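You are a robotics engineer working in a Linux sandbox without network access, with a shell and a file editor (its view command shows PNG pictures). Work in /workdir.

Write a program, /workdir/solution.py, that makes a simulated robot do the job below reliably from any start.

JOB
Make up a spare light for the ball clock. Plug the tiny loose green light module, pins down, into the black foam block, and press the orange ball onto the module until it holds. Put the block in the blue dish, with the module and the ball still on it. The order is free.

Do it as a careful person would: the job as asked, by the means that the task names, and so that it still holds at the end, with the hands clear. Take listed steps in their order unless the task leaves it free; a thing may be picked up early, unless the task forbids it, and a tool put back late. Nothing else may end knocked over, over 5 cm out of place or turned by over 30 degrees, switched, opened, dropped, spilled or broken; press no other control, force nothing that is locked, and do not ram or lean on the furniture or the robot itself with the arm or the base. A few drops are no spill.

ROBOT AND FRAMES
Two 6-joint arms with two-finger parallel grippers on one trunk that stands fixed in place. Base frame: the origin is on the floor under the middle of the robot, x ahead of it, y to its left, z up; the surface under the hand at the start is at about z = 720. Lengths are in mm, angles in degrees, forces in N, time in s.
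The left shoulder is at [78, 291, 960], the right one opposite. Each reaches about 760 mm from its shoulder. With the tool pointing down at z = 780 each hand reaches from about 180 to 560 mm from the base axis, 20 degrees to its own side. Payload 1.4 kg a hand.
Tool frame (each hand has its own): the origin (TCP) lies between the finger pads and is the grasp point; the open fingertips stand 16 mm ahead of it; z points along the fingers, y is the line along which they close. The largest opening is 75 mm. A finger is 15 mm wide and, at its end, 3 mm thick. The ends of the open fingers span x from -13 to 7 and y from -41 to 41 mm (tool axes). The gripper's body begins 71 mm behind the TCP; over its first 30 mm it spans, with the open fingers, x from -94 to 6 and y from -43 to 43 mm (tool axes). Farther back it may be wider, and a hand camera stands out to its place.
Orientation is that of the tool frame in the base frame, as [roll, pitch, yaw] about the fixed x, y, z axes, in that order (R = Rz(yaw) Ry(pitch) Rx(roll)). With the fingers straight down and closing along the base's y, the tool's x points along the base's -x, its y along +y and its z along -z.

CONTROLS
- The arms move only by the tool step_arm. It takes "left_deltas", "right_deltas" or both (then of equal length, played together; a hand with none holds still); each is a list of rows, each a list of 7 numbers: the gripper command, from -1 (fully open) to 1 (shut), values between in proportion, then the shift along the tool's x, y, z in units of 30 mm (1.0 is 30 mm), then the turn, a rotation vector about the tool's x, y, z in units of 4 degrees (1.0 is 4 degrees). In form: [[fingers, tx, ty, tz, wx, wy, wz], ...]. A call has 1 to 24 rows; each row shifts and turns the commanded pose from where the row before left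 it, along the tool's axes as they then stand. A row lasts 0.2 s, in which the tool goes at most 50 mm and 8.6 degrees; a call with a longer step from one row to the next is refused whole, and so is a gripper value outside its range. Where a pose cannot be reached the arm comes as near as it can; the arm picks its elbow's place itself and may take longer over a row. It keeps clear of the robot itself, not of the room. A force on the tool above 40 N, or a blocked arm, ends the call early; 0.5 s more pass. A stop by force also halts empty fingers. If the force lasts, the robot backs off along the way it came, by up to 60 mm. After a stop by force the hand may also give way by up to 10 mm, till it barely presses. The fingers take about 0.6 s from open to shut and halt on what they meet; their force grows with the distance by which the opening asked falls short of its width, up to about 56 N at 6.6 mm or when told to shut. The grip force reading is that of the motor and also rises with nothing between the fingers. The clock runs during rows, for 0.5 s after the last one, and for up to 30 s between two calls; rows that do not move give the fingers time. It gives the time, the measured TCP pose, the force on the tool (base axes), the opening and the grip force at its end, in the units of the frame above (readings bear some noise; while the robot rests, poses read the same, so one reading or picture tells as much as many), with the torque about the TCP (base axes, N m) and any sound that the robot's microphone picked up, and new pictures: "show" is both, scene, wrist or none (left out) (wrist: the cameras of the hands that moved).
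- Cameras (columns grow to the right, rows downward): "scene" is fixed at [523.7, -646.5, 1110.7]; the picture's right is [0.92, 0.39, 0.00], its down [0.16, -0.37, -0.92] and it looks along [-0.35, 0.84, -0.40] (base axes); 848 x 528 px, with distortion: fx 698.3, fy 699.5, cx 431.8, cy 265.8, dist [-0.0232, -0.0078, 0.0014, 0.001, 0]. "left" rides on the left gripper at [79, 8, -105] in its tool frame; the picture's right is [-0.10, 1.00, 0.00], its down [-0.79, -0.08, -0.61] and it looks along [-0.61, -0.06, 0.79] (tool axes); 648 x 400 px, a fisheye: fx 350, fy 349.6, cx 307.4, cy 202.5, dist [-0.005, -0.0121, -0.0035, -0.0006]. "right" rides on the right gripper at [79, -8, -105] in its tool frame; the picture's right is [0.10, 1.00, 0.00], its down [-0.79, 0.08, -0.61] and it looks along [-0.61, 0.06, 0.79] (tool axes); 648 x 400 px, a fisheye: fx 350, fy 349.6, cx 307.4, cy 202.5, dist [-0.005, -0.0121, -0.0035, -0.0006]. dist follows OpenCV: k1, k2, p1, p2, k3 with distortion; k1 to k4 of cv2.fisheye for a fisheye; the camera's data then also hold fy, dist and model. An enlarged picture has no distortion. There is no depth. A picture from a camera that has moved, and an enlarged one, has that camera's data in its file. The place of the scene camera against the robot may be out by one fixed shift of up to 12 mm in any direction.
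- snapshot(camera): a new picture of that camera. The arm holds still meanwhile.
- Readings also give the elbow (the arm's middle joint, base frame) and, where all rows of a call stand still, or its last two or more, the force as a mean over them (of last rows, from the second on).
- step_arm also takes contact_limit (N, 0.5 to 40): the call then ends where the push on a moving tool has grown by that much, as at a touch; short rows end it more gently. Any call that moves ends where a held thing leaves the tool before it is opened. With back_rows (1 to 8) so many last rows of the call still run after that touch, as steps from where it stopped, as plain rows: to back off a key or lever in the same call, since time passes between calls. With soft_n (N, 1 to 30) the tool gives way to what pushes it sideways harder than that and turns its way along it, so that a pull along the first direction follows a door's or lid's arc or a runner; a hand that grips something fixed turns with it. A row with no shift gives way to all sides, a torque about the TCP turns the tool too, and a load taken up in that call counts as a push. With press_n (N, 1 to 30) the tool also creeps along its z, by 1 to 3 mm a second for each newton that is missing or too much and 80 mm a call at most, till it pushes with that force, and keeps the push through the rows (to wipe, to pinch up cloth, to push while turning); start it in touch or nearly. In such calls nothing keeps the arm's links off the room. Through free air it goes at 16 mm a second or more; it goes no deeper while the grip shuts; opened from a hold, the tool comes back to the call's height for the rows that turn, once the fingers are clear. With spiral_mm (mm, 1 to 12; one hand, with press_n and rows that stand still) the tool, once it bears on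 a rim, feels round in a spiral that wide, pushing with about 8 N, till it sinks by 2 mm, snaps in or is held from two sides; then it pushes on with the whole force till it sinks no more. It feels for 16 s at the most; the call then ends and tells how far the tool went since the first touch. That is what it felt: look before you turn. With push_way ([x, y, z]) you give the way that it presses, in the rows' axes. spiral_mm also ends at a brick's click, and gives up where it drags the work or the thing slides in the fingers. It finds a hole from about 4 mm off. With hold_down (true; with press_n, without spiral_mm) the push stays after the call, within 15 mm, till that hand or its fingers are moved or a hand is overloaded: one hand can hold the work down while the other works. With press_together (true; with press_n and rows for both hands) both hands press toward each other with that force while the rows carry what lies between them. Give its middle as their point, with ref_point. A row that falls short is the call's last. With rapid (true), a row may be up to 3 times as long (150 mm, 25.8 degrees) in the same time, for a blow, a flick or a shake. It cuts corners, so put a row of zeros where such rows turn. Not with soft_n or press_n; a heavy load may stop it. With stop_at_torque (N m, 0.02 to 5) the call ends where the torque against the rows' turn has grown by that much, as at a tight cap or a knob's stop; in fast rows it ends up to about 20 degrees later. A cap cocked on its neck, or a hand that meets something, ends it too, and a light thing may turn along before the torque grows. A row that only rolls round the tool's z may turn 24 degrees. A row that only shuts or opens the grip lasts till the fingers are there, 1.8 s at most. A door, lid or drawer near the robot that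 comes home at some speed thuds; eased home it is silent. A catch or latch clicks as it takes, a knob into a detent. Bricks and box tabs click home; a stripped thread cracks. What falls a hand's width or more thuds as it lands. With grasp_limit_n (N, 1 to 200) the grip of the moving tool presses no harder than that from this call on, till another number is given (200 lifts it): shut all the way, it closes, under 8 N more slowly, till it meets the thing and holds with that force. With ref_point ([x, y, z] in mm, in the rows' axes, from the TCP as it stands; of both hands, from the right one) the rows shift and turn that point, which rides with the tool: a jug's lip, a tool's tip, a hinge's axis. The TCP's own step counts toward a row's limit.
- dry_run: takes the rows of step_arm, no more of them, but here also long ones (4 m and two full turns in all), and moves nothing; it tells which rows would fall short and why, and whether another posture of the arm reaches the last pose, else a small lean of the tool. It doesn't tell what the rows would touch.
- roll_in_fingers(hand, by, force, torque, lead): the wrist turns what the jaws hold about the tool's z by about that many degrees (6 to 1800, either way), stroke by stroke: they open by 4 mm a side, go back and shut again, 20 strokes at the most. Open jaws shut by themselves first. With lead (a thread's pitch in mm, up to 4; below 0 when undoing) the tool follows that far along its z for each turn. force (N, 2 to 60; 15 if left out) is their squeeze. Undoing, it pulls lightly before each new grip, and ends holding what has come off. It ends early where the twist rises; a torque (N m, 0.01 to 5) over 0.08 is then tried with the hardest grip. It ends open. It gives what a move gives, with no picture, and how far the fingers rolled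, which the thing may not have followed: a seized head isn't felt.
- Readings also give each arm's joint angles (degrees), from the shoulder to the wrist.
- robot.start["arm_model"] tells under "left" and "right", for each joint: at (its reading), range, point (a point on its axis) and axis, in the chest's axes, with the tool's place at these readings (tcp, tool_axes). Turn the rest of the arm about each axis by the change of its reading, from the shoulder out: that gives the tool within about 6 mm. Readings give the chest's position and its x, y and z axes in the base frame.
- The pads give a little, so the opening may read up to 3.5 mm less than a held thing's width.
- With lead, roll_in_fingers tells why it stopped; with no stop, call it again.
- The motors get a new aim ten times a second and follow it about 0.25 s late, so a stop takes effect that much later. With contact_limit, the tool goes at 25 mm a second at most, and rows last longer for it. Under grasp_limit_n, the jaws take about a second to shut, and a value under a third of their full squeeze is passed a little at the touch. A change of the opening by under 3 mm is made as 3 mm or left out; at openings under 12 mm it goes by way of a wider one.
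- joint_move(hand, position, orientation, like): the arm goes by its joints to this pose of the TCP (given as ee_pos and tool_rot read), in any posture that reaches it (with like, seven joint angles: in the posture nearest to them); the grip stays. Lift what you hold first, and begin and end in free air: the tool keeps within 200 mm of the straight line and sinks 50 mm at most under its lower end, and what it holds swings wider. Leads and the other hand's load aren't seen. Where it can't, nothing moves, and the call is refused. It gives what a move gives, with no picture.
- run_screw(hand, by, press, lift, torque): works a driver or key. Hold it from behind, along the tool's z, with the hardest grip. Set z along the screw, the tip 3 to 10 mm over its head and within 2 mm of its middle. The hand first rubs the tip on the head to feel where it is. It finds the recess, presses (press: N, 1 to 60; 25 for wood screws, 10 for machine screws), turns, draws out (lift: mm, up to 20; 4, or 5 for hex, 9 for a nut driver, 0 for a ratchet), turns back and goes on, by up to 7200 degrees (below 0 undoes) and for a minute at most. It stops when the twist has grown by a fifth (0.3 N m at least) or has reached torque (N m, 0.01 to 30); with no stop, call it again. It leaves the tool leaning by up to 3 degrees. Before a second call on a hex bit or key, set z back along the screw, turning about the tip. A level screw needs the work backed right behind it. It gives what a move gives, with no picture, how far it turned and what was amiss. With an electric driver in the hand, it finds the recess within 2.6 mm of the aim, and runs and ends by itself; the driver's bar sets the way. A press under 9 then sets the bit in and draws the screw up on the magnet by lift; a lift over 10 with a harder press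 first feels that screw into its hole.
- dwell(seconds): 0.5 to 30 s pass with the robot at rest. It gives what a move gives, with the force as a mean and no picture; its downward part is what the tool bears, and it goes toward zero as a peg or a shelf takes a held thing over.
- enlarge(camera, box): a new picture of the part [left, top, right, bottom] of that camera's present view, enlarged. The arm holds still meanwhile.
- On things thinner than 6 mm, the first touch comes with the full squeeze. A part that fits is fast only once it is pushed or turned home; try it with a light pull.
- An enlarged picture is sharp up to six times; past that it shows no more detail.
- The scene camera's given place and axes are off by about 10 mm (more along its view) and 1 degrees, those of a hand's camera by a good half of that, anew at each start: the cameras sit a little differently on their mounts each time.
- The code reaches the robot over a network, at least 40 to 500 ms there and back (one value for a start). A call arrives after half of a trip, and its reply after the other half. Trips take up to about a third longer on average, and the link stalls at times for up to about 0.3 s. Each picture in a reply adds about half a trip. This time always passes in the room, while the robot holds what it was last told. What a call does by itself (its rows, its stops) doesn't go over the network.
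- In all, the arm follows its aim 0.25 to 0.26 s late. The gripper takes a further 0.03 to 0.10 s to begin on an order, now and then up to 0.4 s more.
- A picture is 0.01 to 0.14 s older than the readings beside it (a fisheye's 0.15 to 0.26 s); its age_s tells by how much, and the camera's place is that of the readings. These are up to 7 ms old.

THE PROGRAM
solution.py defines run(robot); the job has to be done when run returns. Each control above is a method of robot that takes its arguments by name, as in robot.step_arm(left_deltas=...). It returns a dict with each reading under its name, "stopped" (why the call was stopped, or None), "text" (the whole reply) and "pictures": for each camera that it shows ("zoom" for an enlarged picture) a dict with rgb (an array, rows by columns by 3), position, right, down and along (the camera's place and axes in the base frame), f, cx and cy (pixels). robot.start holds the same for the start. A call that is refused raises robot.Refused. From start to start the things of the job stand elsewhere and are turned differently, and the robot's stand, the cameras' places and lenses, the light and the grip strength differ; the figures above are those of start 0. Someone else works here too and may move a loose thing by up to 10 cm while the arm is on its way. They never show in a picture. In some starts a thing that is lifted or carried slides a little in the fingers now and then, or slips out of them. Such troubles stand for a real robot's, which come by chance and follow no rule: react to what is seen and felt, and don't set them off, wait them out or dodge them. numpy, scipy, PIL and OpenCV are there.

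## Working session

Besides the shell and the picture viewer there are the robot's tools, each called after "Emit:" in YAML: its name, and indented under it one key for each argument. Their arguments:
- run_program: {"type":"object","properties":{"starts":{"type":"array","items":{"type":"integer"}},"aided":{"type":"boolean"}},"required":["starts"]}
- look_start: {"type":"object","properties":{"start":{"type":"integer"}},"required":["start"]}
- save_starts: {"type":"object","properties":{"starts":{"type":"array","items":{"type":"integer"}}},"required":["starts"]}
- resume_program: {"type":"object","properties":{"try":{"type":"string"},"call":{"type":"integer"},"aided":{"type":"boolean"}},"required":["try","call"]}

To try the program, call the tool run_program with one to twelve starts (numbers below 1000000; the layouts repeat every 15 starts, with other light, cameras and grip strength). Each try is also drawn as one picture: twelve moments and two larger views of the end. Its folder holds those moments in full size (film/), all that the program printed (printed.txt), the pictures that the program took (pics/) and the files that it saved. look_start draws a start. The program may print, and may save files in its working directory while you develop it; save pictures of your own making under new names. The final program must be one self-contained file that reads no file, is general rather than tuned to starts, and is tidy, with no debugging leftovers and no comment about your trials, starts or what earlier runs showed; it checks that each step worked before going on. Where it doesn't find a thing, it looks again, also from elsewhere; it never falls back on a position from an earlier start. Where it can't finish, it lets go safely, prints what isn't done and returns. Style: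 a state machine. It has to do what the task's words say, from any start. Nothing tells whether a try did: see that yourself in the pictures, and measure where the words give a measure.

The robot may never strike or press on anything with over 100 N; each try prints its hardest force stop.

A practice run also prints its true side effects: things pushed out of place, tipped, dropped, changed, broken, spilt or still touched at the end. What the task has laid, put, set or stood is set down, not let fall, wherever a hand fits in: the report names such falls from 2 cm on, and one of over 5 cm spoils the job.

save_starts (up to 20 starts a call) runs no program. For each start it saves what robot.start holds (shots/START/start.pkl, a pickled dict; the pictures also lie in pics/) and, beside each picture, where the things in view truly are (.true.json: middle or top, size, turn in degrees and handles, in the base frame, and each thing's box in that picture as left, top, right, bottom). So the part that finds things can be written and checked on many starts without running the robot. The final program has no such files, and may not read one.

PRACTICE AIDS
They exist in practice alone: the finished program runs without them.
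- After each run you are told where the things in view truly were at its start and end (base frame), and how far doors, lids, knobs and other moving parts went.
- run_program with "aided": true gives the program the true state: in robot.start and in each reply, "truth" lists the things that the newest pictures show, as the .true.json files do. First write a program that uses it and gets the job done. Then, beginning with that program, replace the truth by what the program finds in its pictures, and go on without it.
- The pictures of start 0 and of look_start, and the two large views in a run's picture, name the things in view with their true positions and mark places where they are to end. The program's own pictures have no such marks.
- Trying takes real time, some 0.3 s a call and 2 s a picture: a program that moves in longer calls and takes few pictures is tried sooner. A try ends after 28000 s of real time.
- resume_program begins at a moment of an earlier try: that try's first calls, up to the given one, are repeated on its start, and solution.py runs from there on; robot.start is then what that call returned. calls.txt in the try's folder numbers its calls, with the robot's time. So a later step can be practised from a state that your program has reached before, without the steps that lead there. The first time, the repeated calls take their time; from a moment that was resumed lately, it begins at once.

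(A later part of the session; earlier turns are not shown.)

```bash
cd /workdir && cat src/a_head.py src/b_vision.py
```

```text
"""Make up a spare clock light: module into the foam block, ball onto the module, block into the dish.

The joint readings are some millimetres and degrees off, so each fine move is steered by the hand
camera: it is calibrated on the fingertips, and the known outline of each part is fitted to its
pictures. Lengths are in mm, angles in degrees, forces in N.
"""
from contextlib import suppress
from dataclasses import dataclass, replace
from enum import Enum, auto
from itertools import product
from typing import Callable

import cv2
import numpy as np
from scipy.optimize import least_squares
from scipy.spatial.transform import Rotation

UP = np.array([0.0, 0.0, 1.0])
BENCH_Z = 720.0
BENCH_X, BENCH_Y = (150, 700), (-420, 420)

FOAM_SIZE, FOAM_ROUNDING = np.array([50.0, 40.0, 8.0]), 1.6
BOARD_SIZE = np.array([31.0, 20.0, 3.1])
RING_PLACE, RING_RADIUS, RING_HOLE = (12.8, 7.3), 2.04, 1.12
COLLAR_RADIUS, COLLAR_HEIGHT = 4.05, 2.4
BALL_RADIUS = 20.0
DISH_SIZE, DISH_FLOOR = np.array([94.0, 94.0, 22.0]), 2.0

IDLE_JOINT = 2
JOINT_SLACK = np.array([0.2, 0.7, 0.15, 0.0, 0.1, 0.0])
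JOINT_STIFFNESS = np.array([1.4, 1.4, 1.4, 0.35, 0.2, 0.2])

# Where the left hand looks over the bench, and where it waits: x, y, z, heading, slant. The right one mirrors it.
LOOKOUTS = ((290, 180, 980, -20, 15), (380, 240, 950, -55, 20), (300, 150, 950, 0, 5), (250, 220, 940, -30, 0))
ASIDE = (215, 330, 950, -15, 0)
MOST_LEAN = 10.0
CLEARANCE = 14.0
TIP_GAP = 0.4
PULL_HEIGHT = 18.0
DEEP_HOLD = 2.5
NEAR_REACH, EASY_REACH = 340.0, 430.0
ELBOW_ROOM = 310.0
FIRST_PUSH, MOST_PUSH = 6.0, 11.0
PATIENCE = 8
MOST_SETBACKS = 12
# The dips and twists that work the ball onto the module.
WIGGLE = ([(4, 0)] + [(8, twist) for twist in (0, 8, 16, 8, 0, -8, -16, -8) * 2]
          + [(8, 0), (6, 4), (4, -4), (2, 4), (0, -4), (-2, 4), (0, 0)])

FULL_OPENING = 75.0
# A finger's outline as its hand camera sees it: tool axes, with y counted from the pad.
FINGER = np.array([[7.2, 18.7, -40.0], [6.9, 7.1, -11.8], [6.4, 2.6, 16.0],
                   [6.3, 0.0, 16.0], [-4.8, 0.0, 16.0], [-24.6, 0.0, -8.0]])


# ---------------------------------------------------------------- geometry

def length(vector):
    return float(np.linalg.norm(vector))


def unit(vectors):
    return vectors / (np.linalg.norm(vectors, axis=-1, keepdims=True) + 1e-12)


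def turn(rotation_vector):
    return Rotation.from_rotvec(rotation_vector, degrees=True).as_matrix()


def turn_vector(matrix):
    return Rotation.from_matrix(matrix).as_rotvec(degrees=True)


def turn_onto(start, end):
    """The shortest turn that takes one direction onto another."""
    axis = np.cross(start, end)
    return turn(unit(axis) * np.degrees(np.arctan2(length(axis), np.dot(start, end))))


def wrap(angle, period=360.0):
    return (angle + period / 2) % period - period / 2


def bearing(vector):
    return float(np.degrees(np.arctan2(vector[1], vector[0])))


def apart(points, other):
    return np.linalg.norm((points - other)[..., :2], axis=-1)


def off_track(point, start, end):
    """How far a point lies beside the straight way from start to end."""
    way = (end - start) * [1, 1, 0]
    return apart(start + np.clip((point - start) @ way / (way @ way + 1e-9), 0, 1) * way, point)


def ramp(values, zero, one):
    return np.clip((values - zero) / (one - zero), 0, 1)


def lattice(*spans):
    """All points of a grid about zero; each span is (half width, step)."""
    lines = [np.arange(-half, half + 1e-6, step) for half, step in spans]
    return np.stack(np.meshgrid(*lines), -1).reshape(-1, len(spans))


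class Pose:
    """A place and its axes (columns). Called on points, it takes them out of its own frame."""

    def __init__(self, at, axes=None):
        self.at = np.array(at, float)
        self.axes = np.eye(3) if axes is None else axes

    def __call__(self, points):
        return np.asarray(points, float) @ self.axes.T + self.at

    def __matmul__(self, other):
        return Pose(self(other.at), self.axes @ other.axes)

    def inverse(self):
        return Pose(-self.at @ self.axes, self.axes.T)

    def moved(self, shift, rotation_vector=(0, 0, 0)):
        return Pose(self.at + shift, turn(rotation_vector) @ self.axes)

    def turned(self, rotation, pivot):
        return Pose(pivot + rotation @ (self.at - pivot), rotation @ self.axes)

    @property
    def yaw(self):
        return bearing(self.axes[:, 0])

    @property
    def tilt(self):
        return float(np.degrees(np.arccos(np.clip(self.axes[2, 2], -1, 1))))

    def along_slope(self):
        """The same pose with its x along the steeper one of its x and y."""
        return self @ Pose([0, 0, 0], turn(90 * np.argmax(np.abs(self.axes[2, :2])) * UP))


# ---------------------------------------------------------------- outlines
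# An outline is an array of short segments that run clockwise round a thing as the camera sees it.

def line(start, end, count, trim=0.1):
    share = np.linspace(trim, 1 - trim, count + 1)[:, None]
    points = np.asarray(start) * (1 - share) + np.asarray(end) * share
    return np.stack([points[:-1], points[1:]], 1)


def circle(middle, radius, count, facing=UP):
    angle = np.linspace(0, -2 * np.pi, count + 1)
    points = radius / np.cos(np.pi / count) * np.column_stack([np.cos(angle), np.sin(angle), 0 * angle])
    points = points @ turn_onto(UP, facing).T + middle
    return np.stack([points[:-1], points[1:]], 1)


def box_outline(size, eye, rounding=0.0, trim=0.08):
    """A box with rounded edges and its origin in the middle of its top."""
    core = size - 2 * rounding
    corners = np.array([[1, 1, 0], [1, -1, 0], [-1, -1, 0], [-1, 1, 0], [1, 1, 0]]) * core / 2
    ring, sides = [], []
    for start, end in zip(corners[:-1], corners[1:]):
        drop = (rounding + core[2] * (np.dot(eye - start, start + end) > 0)) * UP
        ring += [start - drop, end - drop]
    for start, end in zip(ring, ring[1:] + ring[:1]):
        upright = start[2] != end[2]
        if length(end - start) > 0 and (rounding or not upright):
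            offset = rounding * unit(np.cross(eye - start, end - start))
            sides.append(line(start + offset, end + offset, 4 if upright else 14, trim))
    return np.concatenate(sides)


def foam_outline(eye):
    return box_outline(FOAM_SIZE, eye, FOAM_ROUNDING, 0.04)


def board_outline(eye):
    return box_outline(BOARD_SIZE * [1, 1, 0], eye)


def slab_outline(eye):
    return box_outline(BOARD_SIZE * [1, 1, 0.35], eye)


def dish_outline(eye):
    return box_outline(DISH_SIZE * [1, 1, 0.8], eye, trim=0.2)


def marks_outline(eye):
    """The module's white marks: four rings round its holes and the far side of the lamp's collar."""
    parts = []
    for signs in ((1, 1), (1, -1), (-1, -1), (-1, 1)):
        middle = np.append(np.multiply(signs, RING_PLACE), 0)
        parts += [circle(middle, RING_RADIUS, 16), circle(middle, RING_HOLE, 8)[:, ::-1]]
    collar = circle(COLLAR_HEIGHT * UP, COLLAR_RADIUS, 32)
    return np.concatenate(parts + [collar[collar[:, 0, :2] @ eye[:2] < 0]])


def ball_outline(eye, squash=1.0):
    """A ball, squashed along its y to that share of its width."""
    radii = BALL_RADIUS * np.array([1, squash, 1])
    share = 1 / length(eye / radii) ** 2
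    return circle(eye / radii * share, np.sqrt(1 - share), 72, unit(eye / radii)) * radii


def fingers_outline(opening):
    parts = []
    for side in (1, -1):
        corners = ((FINGER + [0, opening / 2, 0]) * [1, side, 1])[::-side]
        for start, end in zip(corners[:-1], corners[1:]):
            parts.append(line(start, end, 2 + int(length(end - start) / 3), 0.12))
    return np.concatenate(parts)


@dataclass(frozen=True)
class Thing:
    name: str
    height: float                # of its origin over what it lies on
    radius: float
    symmetry: float              # the turn after which it looks the same
    likeness: Callable           # 0 to 1, from redness, blueness and brightness against the bench's
    outline: Callable
    sharp_outline: Callable
    contrast: tuple              # weights of log red, green and blue that are high inside it; none: any change counts
    grain: float                 # the size of the sharp outline's finest detail
    tilt_slack: float = 2.0
    least_support: float = 0.6   # the share of the sharp outline that has to lie on edges


def foam_likeness(red, blue, bright):
    return ramp(red, -0.15, -0.3) * ramp(red, -0.85, -0.7) * ramp(blue, 0.1, 0.25) * ramp(bright, 0.4, 0.1)


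def module_likeness(red, blue, bright):
    green_or_white = np.maximum(ramp(red + blue, -0.15, -0.3), ramp(bright, -0.1, 0.2))
    return ramp(red, -0.18, -0.33) * ramp(blue, 0.6, 0.45) * green_or_white


def ball_likeness(red, blue, bright):
    return ramp(red - blue, 0.15, 0.35) * ramp(red, -0.1, 0.05)


def dish_likeness(red, blue, bright):
    return ramp(red, -0.2, -0.45) * ramp(blue, 0.2, 0.45)


FOAM = Thing("foam block", FOAM_SIZE[2], 32, 180, foam_likeness, foam_outline, foam_outline, (-1, 0, 0.85), 1.0,
             least_support=0.75)
MODULE = Thing("light module", BOARD_SIZE[2], 19, 180, module_likeness, board_outline, marks_outline, (0.5, 0, 0.5), 0.4,
               tilt_slack=5.0)
# The module again, known by its board alone, for when it does not lie flat on its pins.
BOARD = replace(MODULE, height=6.5, sharp_outline=slab_outline, contrast=(-1, 0.85, 0.15), grain=1.5, tilt_slack=15.0,
                least_support=0.84)
BALL = Thing("ball", BALL_RADIUS, 22, 10, ball_likeness, ball_outline, ball_outline, (), 0.4, tilt_slack=0.01)
DISH = Thing("dish", DISH_SIZE[2], 62, 90, dish_likeness, dish_outline, dish_outline, (-1, 0, 0.7), 1.0)


# ---------------------------------------------------------------- vision

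class View:
    """One picture with its camera's model and pose."""

    def __init__(self, picture, pose=None):
        self.rgb = np.asarray(picture["rgb"])
        self.log = np.log(cv2.GaussianBlur(self.rgb.astype(np.float32), (0, 0), 0.8) + 10)
        self.pose = pose or Pose(picture["position"],
                                 np.column_stack([picture[axis] for axis in ("right", "down", "along")]))
        self.focal = np.array([picture["f"], picture.get("fy", picture["f"])])
        self.middle = np.array([picture["cx"], picture["cy"]])
        self.fisheye, self.dist = picture.get("model") == "fisheye", picture.get("dist")
        self.clear = np.ones(self.rgb.shape[:2], np.float32)

    def project(self, points):
        local = (np.asarray(points, float) - self.pose.at) @ self.pose.axes
        xy = local[..., :2] / np.maximum(local[..., 2:], 1.0)
        square = np.sum(xy * xy, axis=-1, keepdims=True) + 1e-12
        if self.fisheye:
            angle = np.arctan(np.sqrt(square))
            xy = xy / np.sqrt(square) * angle * np.polyval([*self.dist[::-1], 1], angle ** 2)
        elif self.dist is not None:
            xy = xy * np.polyval([self.dist[4], self.dist[1], self.dist[0], 1], np.minimum(square, 1.5))
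        return xy * self.focal + self.middle

    def ray_to(self, point):
        return unit(point - self.pose.at)

    def at_height(self, point, height):
        """Put a measured point at its known height, trusting its distance more than its direction."""
        ray = self.ray_to(point)
        way = UP - 0.9 * ray[2] * ray
        return point + way * (height - point[2]) / way[2]

    def scale_at(self, point):
        return self.focal[0] / length(point - self.pose.at)

    def contour(self, outline, pose):
        return pose(outline(pose.inverse()(self.pose.at))[:, 0])

    def hide(self, points, margin=1.5):
        """Rule out the part of the picture that this polygon covers."""
        corners = [self.project(points).round().astype(np.int32)]
        cv2.fillPoly(self.clear, corners, 0)
        cv2.polylines(self.clear, corners, True, 0, 1 + int(2 * margin * self.scale_at(points.mean(0))))

    def shows(self, pixels):
        return sample(self.clear, pixels, cv2.BORDER_CONSTANT) > 0.99

    def shade(self, contrast):
        return self.log @ np.float32(contrast) if contrast else 3 * (self.log - cv2.GaussianBlur(self.log, (0, 0), 4))

    def tints(self):
        """Redness, blueness and brightness of each pixel against the bench's own."""
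        tints = self.log @ np.float32([[1, 0, 1 / 3], [-1, -1, 1 / 3], [0, 1, 1 / 3]])
        points = bench_grid(0, 10)
        pixels = self.project(points)
        bench = sample(tints, pixels)[self.shows(pixels)]
        bench = bench[bench[:, 0] >= np.percentile(bench[:, 0], 30)]
        return np.moveaxis(tints - np.median(bench, 0), -1, 0)


def sample(image, pixels, border=cv2.BORDER_REPLICATE):
    grid = np.float32(pixels if pixels.ndim == 3 else pixels[None])
    values = cv2.remap(image, grid, None, cv2.INTER_LINEAR, borderMode=border)
    return values if pixels.ndim == 3 else values[0]


def fall_of(image, inside, outside):
    return np.linalg.norm(inside - outside, axis=-1) if image.ndim == 3 else inside - outside


def bench_grid(height, step):
    y, x = np.meshgrid(np.arange(*BENCH_Y, step), np.arange(*BENCH_X, step))
    return np.stack([x, y, np.full(x.shape, BENCH_Z + height)], -1)


def outward(ends):
    return unit((ends[:, 1] - ends[:, 0])[:, ::-1] * [1, -1])


def search(view, image, outline, guess, shifts, yaws, gap, cap=1.0):
    """Try an outline at many poses; gives the one where the image falls most from inside to outside."""
    best = (guess, -np.inf)
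    for yaw in yaws:
        pose = guess.moved(0, yaw * UP)
        segments = pose(outline(pose.inverse()(view.pose.at))[::2])
        step = outward(view.project(segments)) * max(1.5, gap * view.scale_at(pose.at))
        pixels = view.project(segments.mean(1) + shifts[:, None])
        fall = np.clip(fall_of(image, sample(image, pixels - step), sample(image, pixels + step)) / cap, -1, 1)
        shown = view.shows(pixels)
        scores = (fall * shown).sum(1) / np.maximum(shown.sum(1), 0.8 * shown.sum(1).max() + 1)
        if scores.max() > best[1]:
            best = (pose.moved(shifts[scores.argmax()]), float(scores.max()))
    return best


def find_edges(view, image, segments, reach):
    """For each segment, the steepest fall of the image within so many pixels across it."""
    ends = view.project(segments)
    middle, normal = ends.mean(1), outward(ends)
    steps = np.arange(-reach - 1.5, reach + 1.6, 0.5)
    across = middle[:, None] + steps[:, None] * normal[:, None]
    along = (ends[:, 1] - ends[:, 0])[:, None]
    profile = np.mean([sample(image, across + share * along) for share in np.linspace(-0.4, 0.4, 7)], 0)
    fall, steps = fall_of(image, profile[:, :-4], profile[:, 4:]), steps[2:-2]
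    peak = 1 + np.argmax((fall * (1 - 0.3 * (steps / reach) ** 2))[:, 1:-1], 1)
    before, top, after = (fall[np.arange(len(peak)), peak + k] for k in (-1, 0, 1))
    offset = steps[peak] + np.clip(0.25 * (after - before) / np.maximum(2 * top - before - after, 1e-6), -1, 1)
    shown = view.shows(middle)
    return middle + offset[:, None] * normal, normal, shown, shown & (top > 0.04)


def fit(view, image, outline, guess, slack, reaches):
    """Pull an outline onto the image's edges; `slack` is the guess's doubt in shift and turn.

    Gives the pose and the share of the outline that lies on an edge."""
    change, scale = np.zeros(6), view.scale_at(guess.at)
    for reach in reaches:
        pose = guess.moved(change[:3], change[3:])
        segments = outline(pose.inverse()(view.pose.at))
        reach = max(2.0, reach * scale)
        edges, normal, shown, found = find_edges(view, image, pose(segments), reach)

        def misses(x):
            return np.sum((view.project(guess.moved(x[:3], x[3:])(segments.mean(1))) - edges) * normal, 1)

        def residuals(x):
            miss = misses(x)[found] / (reach / 5)
            return np.append(np.sign(miss) * np.sqrt(np.log1p(miss ** 2)), 2 * x / slack)

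        change = least_squares(residuals, change, x_scale=slack, diff_step=None, max_nfev=25).x
    on_edge = found & (np.abs(misses(change)) < max(1.5, 0.2 * scale))
    return guess.moved(change[:3], change[3:]), on_edge.sum() / max(shown.sum(), 0.35 * len(shown))


def spot(view, thing, near=None, base=0.0):
    """Look for a thing in a wide picture by its colour and outline.

    Gives a score and the likely poses for each patch that may be the thing, the best first."""
    likeness = np.float32(thing.likeness(*view.tints()))
    points = bench_grid(base + thing.height, 2)
    pixels = view.project(points)
    plan = sample(likeness, pixels) * view.shows(pixels)
    blob = cv2.GaussianBlur(plan, (0, 0), thing.radius / 5) - cv2.GaussianBlur(plan, (0, 0), thing.radius / 2)
    peaks = (blob > 0.12) & (blob == cv2.dilate(blob, np.ones((15, 15))))
    if near is not None:
        peaks &= apart(points, near) < 150
    step, slack, hits = thing.radius / 16, np.array([9, 9, 9, thing.tilt_slack / 2, thing.tilt_slack / 2, 9]), []
    for point in points[peaks][np.argsort(-blob[peaks])[:5]]:
        shifts = lattice((6 * step, step), (6 * step, step), (12, 12)) @ [[1, 0, 0], [0, 1, 0], view.ray_to(point)]
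        poses = [search(view, likeness, thing.outline, Pose(point), shifts, np.arange(0, thing.symmetry, 10), 2.5 * step)[0]]
        if thing is FOAM:
            poses.append(search(view, likeness, thing.outline, Pose(point), shifts, [poses[0].yaw + 90], 2.5 * step)[0])
        poses = [fit(view, likeness, thing.outline, pose, slack, (3 * step, step))[0] for pose in poses]
        _, score = search(view, likeness, thing.outline, poses[0], np.zeros((1, 3)), [0], 2.5 * step)
        shown = view.shows(view.project(view.contour(thing.outline, poses[0]))).mean()
        hits.append((score * min(1.0, 0.2 + shown), poses))
    return sorted((hit for hit in hits if hit[0] > 0.5), key=lambda hit: -hit[0])


def measure(view, thing, guesses):
    """Fit a thing's sharp outline in an enlarged picture; gives its pose, or None."""
    image, outline, grain = view.shade(thing.contrast), thing.sharp_outline, thing.grain
    shifts = lattice((18 * grain, grain), (18 * grain, grain), (12, 4)) @ turn_onto(UP, -view.ray_to(guesses[0].at)).T
    yaws = np.arange(-9, 10, 3) if thing.symmetry > 10 else [0]
    starts = [search(view, image, outline, guess, shifts, yaws, 1.1 * grain, 0.5)[0] for guess in guesses] + guesses
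    slack = np.array([9, 9, 9, thing.tilt_slack, thing.tilt_slack, 9 if len(yaws) > 1 else thing.tilt_slack])
    fits = [fit(view, image, outline, start, slack, grain * np.array([1.8, 1.2, 0.7, 0.45])) for start in starts]
    pose, support = max(fits, key=lambda result: result[1])
    DEBUG(view, thing, outline, pose, support)
    return pose if support > thing.least_support else None


class Camera:
    def __init__(self, robot, name):
        self.robot, self.name = robot, name

    def view_of(self, picture):
        return View(picture)

    def snapshot(self):
        return self.view_of(self.robot.snapshot(camera=self.name)["pictures"][self.name])

    def enlargement(self, point, radius):
        wide = self.view_of(self.robot.start["pictures"][self.name])
        size = np.array(wide.rgb.shape[1::-1])
        half = np.clip(radius * wide.scale_at(point), 45, 190)
        middle = np.clip(wide.project(point), half, size - half)
        box = [int(edge) for edge in (*(middle - half), *(middle + half))]
        return self.robot.enlarge(camera=self.name, box=box)["pictures"]["zoom"]

    def zoom(self, point, radius):
        return self.view_of(self.enlargement(point, radius))
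```

```bash
cd /workdir && cat src/c_hand.py; sed -n 1,260p src/d_job.py
```

```text
# ---------------------------------------------------------------- arms

class Setback(Exception):
    """A step did not work out."""


def pointing(heading, slant=0.0):
    """Tool axes with the fingers down, slanted toward the heading, and closing across it."""
    return turn(heading * UP) @ turn([0, 180 - slant, 0])


class Hand(Camera):
    """One arm with its gripper and camera."""

    def __init__(self, robot, name):
        super().__init__(robot, name)
        self.reply = robot.start
        self.model = robot.start["arm_model"][name]
        self.shoulder = np.add(self.model["point"][0], robot.start["chest position"])
        self.droop = np.eye(3)
        self.command = self.read_pose
        self.eye = self.pose.inverse() @ View(robot.start["pictures"][name]).pose
        self.calibrated = False
        self.grip = 0.0

    def reading(self, name):
        return np.array(self.reply[f"{self.name}_{name}"], float)

    @property
    def read_pose(self):
        return Pose(self.reading("ee_pos"), Rotation.from_euler("xyz", self.reading("tool_rot"), degrees=True).as_matrix())

    @property
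    def pose(self):
        return self.corrected(self.read_pose)

    @property
    def opening(self):
        return float(self.reading("width"))

    def lean(self, point):
        """How the tool truly leans against its readings when it is at this point."""
        swing = turn(self.facing(point) * UP)
        return swing @ self.droop @ swing.T

    def corrected(self, pose):
        return Pose(pose.at, self.lean(pose.at) @ pose.axes)

    def level(self, flat):
        """Take a thing that lies flat as a spirit level; gives its pose as seen after that."""
        fix, at = turn_onto(flat.axes[:, 2], UP), self.pose.at
        swing = turn(self.facing(at) * UP)
        self.droop = swing.T @ fix @ swing @ self.droop
        return flat.turned(fix, at)

    def facing(self, point):
        return bearing(point - self.shoulder)

    def distance(self, points):
        return np.linalg.norm((points - self.shoulder)[..., :2], axis=-1)

    def heading(self, pose):
        ahead = self.facing(pose.at)
        return ahead + wrap(bearing(pose.axes[:, 1]) - 90 - ahead)

    def heading_for(self, pose, period):
        """The easiest of the headings that line up with a thing; in a close call, the present one."""
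        easiest = self.facing(pose.at) + 0.15 * (self.heading(self.pose) - self.facing(self.pose.at))
        return easiest + wrap(pose.yaw - easiest, period)

    def bent(self, change):
        """The tool's shift and turn when the joints turn by so much from where they are."""
        model, tools = self.model, []
        for angles in self.reading("joint angles") + np.outer([0, 1], np.insert(change, IDLE_JOINT, 0)):
            link = Pose([0, 0, 0])
            for point, axis, angle in zip(model["point"], model["axis"], angles - model["at"]):
                link = link @ Pose([0, 0, 0]).turned(turn(np.multiply(axis, angle)), point)
            tools.append(link @ Pose(model["tcp"]))
        return np.append(tools[1].at - tools[0].at, turn_vector(tools[1].axes @ tools[0].axes.T))

    def jacobian(self):
        return np.array([self.bent(change) for change in np.eye(6) / 100]) * 100

    def give(self, push):
        """How far each joint gives under a push straight down."""
        return -push * np.degrees(self.jacobian()[:, 2]) / 1000 / JOINT_STIFFNESS

    def rows(self, path):
        """The rows that lead the command through these poses, and where they leave it."""
        rows, command = [], self.command
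        for pose in path:
            step = command.inverse() @ Pose(pose.at, self.lean(pose.at).T @ pose.axes)
            rows.append([self.grip, *map(float, step.at / 30), *map(float, turn_vector(step.axes) / 4)])
            command = command @ Pose(step.at, turn(turn_vector(step.axes)))
        return {f"{self.name}_deltas": rows}, command

    def reaches(self, path):
        return f"{self.name} hand would fall short" not in self.robot.dry_run(**self.rows(path)[0])

    def follow(self, path, **options):
        for first in range(0, len(path), 24):
            if not self.reaches(path[first:first + 24]):
                raise Setback(f"a pose is out of the {self.name} hand's reach")
            rows, command = self.rows(path[first:first + 24])
            self.reply = self.robot.step_arm(**rows, **options)
            self.command = self.read_pose if self.reply["stopped"] else command
            TRACE(self, rows, options)
            if self.reply["stopped"]:
                raise Setback(self.reply["stopped"])

    def move(self, target, speed=120.0):
        start = self.corrected(self.command)
        swing = self.heading(target) - self.heading(start)
        rest = turn_vector(start.axes.T @ turn(-swing * UP) @ target.axes)
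        count = int(np.ceil(max(length(target.at - start.at) / (0.2 * speed), np.hypot(swing, length(rest)) / 6, 1)))
        self.follow([Pose(start.at + share * (target.at - start.at), turn(share * swing * UP) @ start.axes @ turn(share * rest))
                     for share in np.arange(1, count + 1) / count] + [target])

    def nudge(self, target, push=0.0, speed=30.0):
        """Go to a near pose, leading each joint by its slack and by what the push bends it."""
        pose, give = self.pose, self.give(push)
        way = np.linalg.solve(self.jacobian().T, np.append(target.at - pose.at, turn_vector(target.axes @ pose.axes.T)))
        lead = np.clip(5 * (way + give), -JOINT_SLACK, JOINT_SLACK) + give
        self.move(target.moved(*np.split(self.bent(way + lead) - self.bent(way), 2)), speed)

    def settle(self, target, across, in_height):
        """Nudge the tool until it is within these distances of the target, or five times."""
        aim = target
        for _ in range(5):
            self.nudge(aim)
            miss = target.at - self.pose.at
            if length(miss[:2]) < across and abs(miss[2]) < in_height:
                return
            aim = aim.moved(0.3 * miss)

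    def push_along(self, path, push):
        lead = self.bent(self.give(push)).reshape(2, 3)
        self.follow([path[0].moved(*lead / 2)] + [pose.moved(*lead) for pose in path[1:]])

    def back_off(self, distance):
        """Draw back along the fingers, by less where the arm cannot go so far."""
        while distance > 0 and not self.reaches([self.pose @ Pose([0, 0, -distance - 10])]):
            distance -= 15
        if distance > 0:
            self.nudge(self.pose @ Pose([0, 0, -distance]), speed=60)

    def park(self, lookout):
        """Go to a lookout; the joint move there ties the command to a known pose again."""
        x, y, z, heading, slant = lookout
        side = np.sign(self.shoulder[1])
        pose = Pose([x, side * y, z], pointing(side * heading, slant))
        if length(pose.at - self.command.at) < 1:
            return
        with suppress(Setback):
            self.move(self.corrected(pose), 180)
        angles = Rotation.from_matrix(pose.axes).as_euler("xyz", degrees=True)
        self.reply = self.robot.joint_move(hand=self.name, position=pose.at.tolist(), orientation=angles.tolist(),
                                           like=self.reading("joint angles").tolist())
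        self.command = pose
        TRACE(self, {0: []}, {})

    def stand(self, rows, **options):
        self.follow([self.corrected(self.command)] * rows, **options)

    def open_to(self, opening):
        self.grip = float(np.clip(1 - 2 * opening / FULL_OPENING, -1, 1))
        self.stand(3)

    def shut(self, force):
        self.grip = 1.0
        self.stand(5, grasp_limit_n=force)

    def view_of(self, picture):
        view, tool = View(picture, self.pose @ self.eye), self.pose
        finger = np.vstack([[8, 30, -65], FINGER, [-60, 0, -33], [-60, 30, -70]]) + [0, self.opening / 2, 0]
        for side in (1, -1):
            view.hide(tool(finger * [1, side, 1]), 0.7)
        view.hide(tool([[-38, -80, -38], [-38, 0, -38], [-38, 80, -38], [-38, 80, -110], [-38, -80, -110]]))
        return view

    def calibrate(self):
        """Find where the camera sits on the hand from where it sees the fingers."""
        view = View(self.enlargement(self.pose([0, 0, -5]), 48), self.pose @ self.eye)
        image, fingers = view.shade((-0.5, -0.3, -0.2)), fingers_outline(self.opening)
        shifts = lattice((20, 1.25), (20, 1.25), (20, 4)) @ view.pose.axes.T
        tool, _ = search(view, image, lambda eye: fingers, self.pose, shifts, [0], 1.4, 0.3)
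        tool, support = fit(view, image, lambda eye: fingers, tool, np.array([9, 9, 9, 1, 1, 1]), (2.5, 1.5, 0.8, 0.5))
        NOTE("calibrated", self.name, support, (tool.inverse() @ view.pose).at)
        if support > 0.6:
            self.eye, self.calibrated = tool.inverse() @ view.pose, True


# ---------------------------------------------------------------- handling

@dataclass(frozen=True)
class Grasp:
    hold: tuple      # the thing's origin in the tool frame
    period: float    # the turn after which the same grasp serves again
    opening: float
    force: float
    width: float     # a smaller opening means that the thing is not held


GRASPS = {FOAM: Grasp((0, 0, 9), 90, 68, 7, 28),
          MODULE: Grasp((0, 0, 13.3), 180, 31, 15, 17),
          BOARD: Grasp((0, 0, 9), 180, 42, 10, 17),
          BALL: Grasp((-3, 0, 4), 1, 58, 7, 28)}
PARTS = (FOAM, MODULE, BALL)


class Workbench:
    """What is known about the things, and the ways of looking at, carrying and joining them."""

    def __init__(self, robot):
        self.robot = robot
        self.hands = [Hand(robot, "left"), Hand(robot, "right")]
        self.cameras = [*self.hands, Camera(robot, "scene")]
        self.hand = self.hands[0]
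        self.places = {}        # where each thing was last seen at rest
        self.stack = [FOAM]     # the parts that hold together, from the bottom up
        self.skew = 0.0         # how the module is turned on the block
        self.held = None        # the thing between the fingers
        self.hold = None        # its pose in the tool frame
        self.pickup = None      # the tool's readings where it was taken

    def base(self, thing):
        """How high over the bench a thing rests."""
        return sum(part.height for part in self.stack[:self.stack.index(thing)]) if thing in self.stack else 0.0

    def summit(self, thing):
        """How high over the bench a thing reaches, with all that is on it."""
        top = self.stack[-1] if thing in self.stack else thing
        return self.base(top) + top.height + {MODULE: 5, BALL: BALL_RADIUS}.get(top, 0)

    def landmark(self, thing):
        """What a thing is found by: joined parts by the block, until the ball hides that."""
        if thing in self.stack:
            return BALL if BALL in self.stack else FOAM
        return thing

    def landmarks(self):
        return [thing for thing in (*PARTS, DISH) if thing is self.landmark(thing)]

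    def remember(self, thing, pose):
        """Note where a thing is, and with it the parts that it is joined to."""
        foot = pose.moved(-(self.base(thing) + thing.height) * UP)
        for part in self.stack if thing in self.stack else [thing]:
            self.places[part] = foot.moved((self.base(part) + part.height) * UP)

    # ---- looking

    def shows_module(self, thing):
        return thing is MODULE or (thing is FOAM and self.stack[-1] is MODULE)

    def close_look(self, thing, guesses, camera):
        """Measure a thing in an enlarged picture; a module on the block has the last word on the block's pose."""
        view = self.past_load(camera.zoom(guesses[0].at, thing.radius + 8))
        pose, seat = measure(view, thing, guesses), Pose(MODULE.height * UP, turn(self.skew * UP))
        if pose and thing is FOAM and self.shows_module(thing):
            module = measure(view, MODULE, [pose @ seat])
            return module and module @ seat.inverse()
        return pose

    def locate(self, things, near=None):
        """Find things roughly with any camera, making sure of each by a close look; gives those not found."""
        views = {camera: self.past_load(camera.snapshot()) for camera in self.cameras}
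        missing = []
        for thing in things:
            hits = [(score + 0.1 * np.log(view.scale_at(poses[0].at)), poses, camera) for camera, view in views.items()
                    for score, poses in spot(view, thing, near, self.base(thing))]
            NOTE("locate", thing.name, [(camera.name[0], poses[0].at[:2], round(float(score), 2)) for score, poses, camera in hits])
            for _, guesses, camera in sorted(hits, key=lambda hit: -hit[0])[:4]:
                pose = self.close_look(thing, guesses, camera)
                if pose:
                    at = views[camera].at_height(pose.at, BENCH_Z + self.base(thing) + thing.height)
                    self.remember(thing, Pose(at, turn(pose.yaw * UP)))
                    NOTE("found", thing.name, camera.name, at)
                    break
            else:
                missing.append(thing)
        return missing

    def sight(self, thing):
        """Look at a thing with the working hand's camera; gives how far it is from where it was thought to be."""
        hand, thing = self.hand, self.landmark(thing)
        guess = self.places[thing]
        hits = spot(self.past_load(hand.snapshot()), thing, guess.at, guess.at[2] - thing.height - BENCH_Z)
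        pose = (hits and self.close_look(thing, hits[0][1], hand)) or self.close_look(thing, [guess], hand)
        if pose is None:
            if self.locate([thing], guess.at):
                raise Setback(f"the {thing.name} is no longer in sight")
            return np.inf
        self.remember(thing, hand.level(pose) if self.shows_module(thing) and pose.tilt < MOST_LEAN else pose)
        return apart(pose.at, guess.at)

    def held_outline(self, eye):
        if self.held is BALL:
            return ball_outline(eye, min(1.0, (self.hand.opening + 0.6) / (2 * BALL_RADIUS)))
        return self.held.sharp_outline(eye)

    def past_load(self, view):
        """The view with what the hand carries ruled out."""
        if self.held:
            view.hide(view.contour(self.held.outline, self.hand.pose @ self.hold))
        return view

    def gripping(self):
        return self.held is not None and self.hand.opening > GRASPS[self.held].width

    def check_hold(self, view=None):
        """Make sure that the thing is still between the fingers, and measure how it sits there."""
        hand, pose = self.hand, self.hand.pose @ self.hold
        if not self.gripping():
            raise Setback(f"the {self.held.name} is not between the fingers")
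        if self.held is not FOAM:
            pose = measure(view or hand.zoom(pose.at, 30), replace(self.held, sharp_outline=self.held_outline), [pose])
            if pose is None:
                raise Setback(f"the {self.held.name} has shifted in the fingers")
            self.hold = hand.pose.inverse() @ pose
            NOTE("hold", self.hold.at, turn_vector(self.hold.axes))

    # ---- carrying

    def grasp_pose(self, thing, slant, at=None):
        pose, grasp = self.places[thing], GRASPS[thing]
        heading = self.hand.heading_for(pose.along_slope() if thing is BOARD else pose, grasp.period)
        at = pose.at if at is None else at
        axes = pointing(heading + self.hand.facing(at) - self.hand.facing(pose.at), slant)
        tool = Pose(at - axes @ grasp.hold, axes)
        return tool.moved(max(0.0, at[2] - thing.height + TIP_GAP - tool(FINGER)[:, 2].min()) * UP)

    def least_slant(self, thing, goal):
        """The most upright grasp that leaves the arm some room, both where the thing is and at its goal."""
        hand, at = self.hand, self.places[thing].at
        for room, slant in product((30, 10, 0), sorted(range(-25, 46, 5), key=abs)):
            path = [self.grasp_pose(thing, slant) @ Pose([0, 0, -90])]
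            for end, margin in (at, room), (np.append(goal[:2], at[2]), room * (1.6 if thing is BALL else 1)):
                pose, ahead = self.grasp_pose(thing, slant, end), turn(hand.facing(end) * UP)[:, 0]
                path += [pose.moved(margin * ahead + 40 * UP), pose.moved(-margin * ahead)]
            if hand.reaches(path):
                return slant
        raise Setback(f"the {thing.name} is out of reach")

    def choose_hand(self, thing, goal):
        ends = np.array([self.places[thing].at, goal])
        self.hand, other = sorted(self.hands, key=lambda hand: np.sum(hand.distance(ends) ** 4))
        try:
            self.least_slant(thing, goal)
        except Setback:
            self.hand, other = other, self.hand
        other.park(ASIDE)

    def close_in(self, thing, goal, last_slant):
        """Bring the open fingers round a thing, looking at it on the way; false if it was not where it seemed."""
        hand = self.hand
        for gap, tolerance in ((90, 50), (45, 12)):
            slant = self.least_slant(thing, goal)
            NOTE("slant", slant)
            hand.move(self.grasp_pose(thing, slant) @ Pose([0, 0, -gap]))
            if self.sight(thing) > tolerance:
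                return False
        slant = last_slant or slant
        hand.open_to(GRASPS[thing].opening)
        hand.settle(self.grasp_pose(thing, slant) @ Pose([0, 0, -10 - thing.height]), 2, 3)
        if self.sight(thing) > 7:
            return False
        hand.settle(self.grasp_pose(thing, slant) @ Pose([0, 0, -5]), 1.5, 3)
        hand.settle(self.grasp_pose(thing, slant), 2.5, 0.8 if thing in (MODULE, BOARD) else 2)
        return True

    def pick(self, thing, goal, slant=None):
        self.choose_hand(thing, goal)
        hand = self.hand
        for _ in range(5):
            if self.close_in(thing, goal, slant):
                break
            hand.back_off(self.places[thing].at[2] + 80 - hand.pose.at[2])
        else:
            raise Setback(f"the hand cannot get to the {thing.name}")
        hand.shut(GRASPS[thing].force)
        self.held, self.pickup = thing, hand.read_pose
        axes = {MODULE: turn(hand.heading(hand.pose) * UP), BALL: hand.pose.axes}.get(thing, self.places[thing].axes)
        self.hold = hand.pose.inverse() @ Pose(self.places[thing].at, axes)
        self.check_hold()

    def carrying_to(self, point):
        """The tool's pose that has the held thing at this point, as upright as it was taken."""
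        hand = self.hand
        swing = hand.facing(point) - hand.facing(self.pickup(self.hold.at))
        axes = hand.lean(point) @ turn(swing * UP) @ self.pickup.axes
        return Pose(point - axes @ self.hold.at, axes)

    def carry(self, goal):
        """Take the held thing to over a point, just high enough to clear what is in the way."""
        hand, start = self.hand, self.hand.pose(self.hold.at)
        tops = [self.summit(thing) for thing in self.landmarks() if thing is not self.landmark(self.held)
                and off_track(self.places[thing].at, start, goal) < thing.radius + 55]
        height = self.places[self.held].at[2] + max(tops, default=0) + CLEARANCE
        if start[2] < height - 8:
            hand.nudge(hand.pose.moved((height - start[2]) * UP))
        hand.move(self.carrying_to(np.append(goal[:2], height)), 70)

    def bring_to(self, target):
        """Carry the held thing to beside its target, where it does not hide it, and look at that."""
        hand = self.hand
        for ahead, other_side in (15, False), (15, False), (35, False), (15, True), (35, False):
            at = self.places[target].at + (self.base(self.held) + self.held.height) * UP
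            across = turn(hand.heading(self.carrying_to(at)) * UP)
            stops = [at + across @ [ahead, side * (target.radius + 30), 0] for side in (1, -1)]
            stops.sort(key=lambda stop: apart(stop, hand.pose.at), reverse=other_side)
            self.carry(next((stop for stop in stops if hand.reaches([self.carrying_to(stop + CLEARANCE * UP)])), at))
            self.check_hold()
            if self.sight(target) < 45:
                return self.carry(self.places[target].at)
        raise Setback(f"the {target.name} is not where it seemed to be")

    def touch_down(self, tool):
        """Lower the held thing to this pose and on until it is borne."""
        hand = self.hand
        hand.settle(tool.moved(8 * UP), 2.5, 4)
        for depth in range(0, 21, 3):
            hand.nudge(tool.moved(-depth * UP), 0.5)
            if hand.pose.at[2] > tool.at[2] - depth + 2.5:
                break

    def set_down(self, tool):
        self.touch_down(tool)
        self.let_go()

    def let_go(self):
        self.held = None
        self.hand.open_to(np.clip(self.hand.opening + 18, 38, 68))
        self.hand.back_off(70)

    def ball_in_dish(self):
        """Where the ball's middle is when the finished light stands in the dish."""
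        return self.places[DISH].at + (DISH_FLOOR + self.base(BALL) + BALL.height - DISH.height) * UP

    def work_spot(self):
        """A free place for the foam block that the hands reach with ease; None if it had better stay."""
        at, loose = self.places[FOAM].at, PARTS[len(self.stack):]
        if apart(self.places[loose[0]].at, at) < FOAM_SIZE[1] / 2:
            return None
        spots = np.vstack([at, lattice((80, 10), (200, 10), (0, 1)) + [ELBOW_ROOM + 80, 0, at[2]]])
        cost = 0.1 * apart(spots, at) + 2 * np.maximum(ELBOW_ROOM - spots[:, 0], 0)
        for part, weight in zip(loose, (1, 0.6)):
            hand = min(self.hands, key=lambda hand: hand.distance(self.places[part].at))
            fetch, distance = hand.distance(self.places[part].at), hand.distance(spots)
            cost += 2 * np.maximum(NEAR_REACH - distance, 0)
            for reach in EASY_REACH, max(EASY_REACH, fetch - 40):
                cost += weight / 2 * np.abs(distance - np.clip(distance, min(fetch - 190, reach), reach))
        for thing in (*loose, DISH):
```

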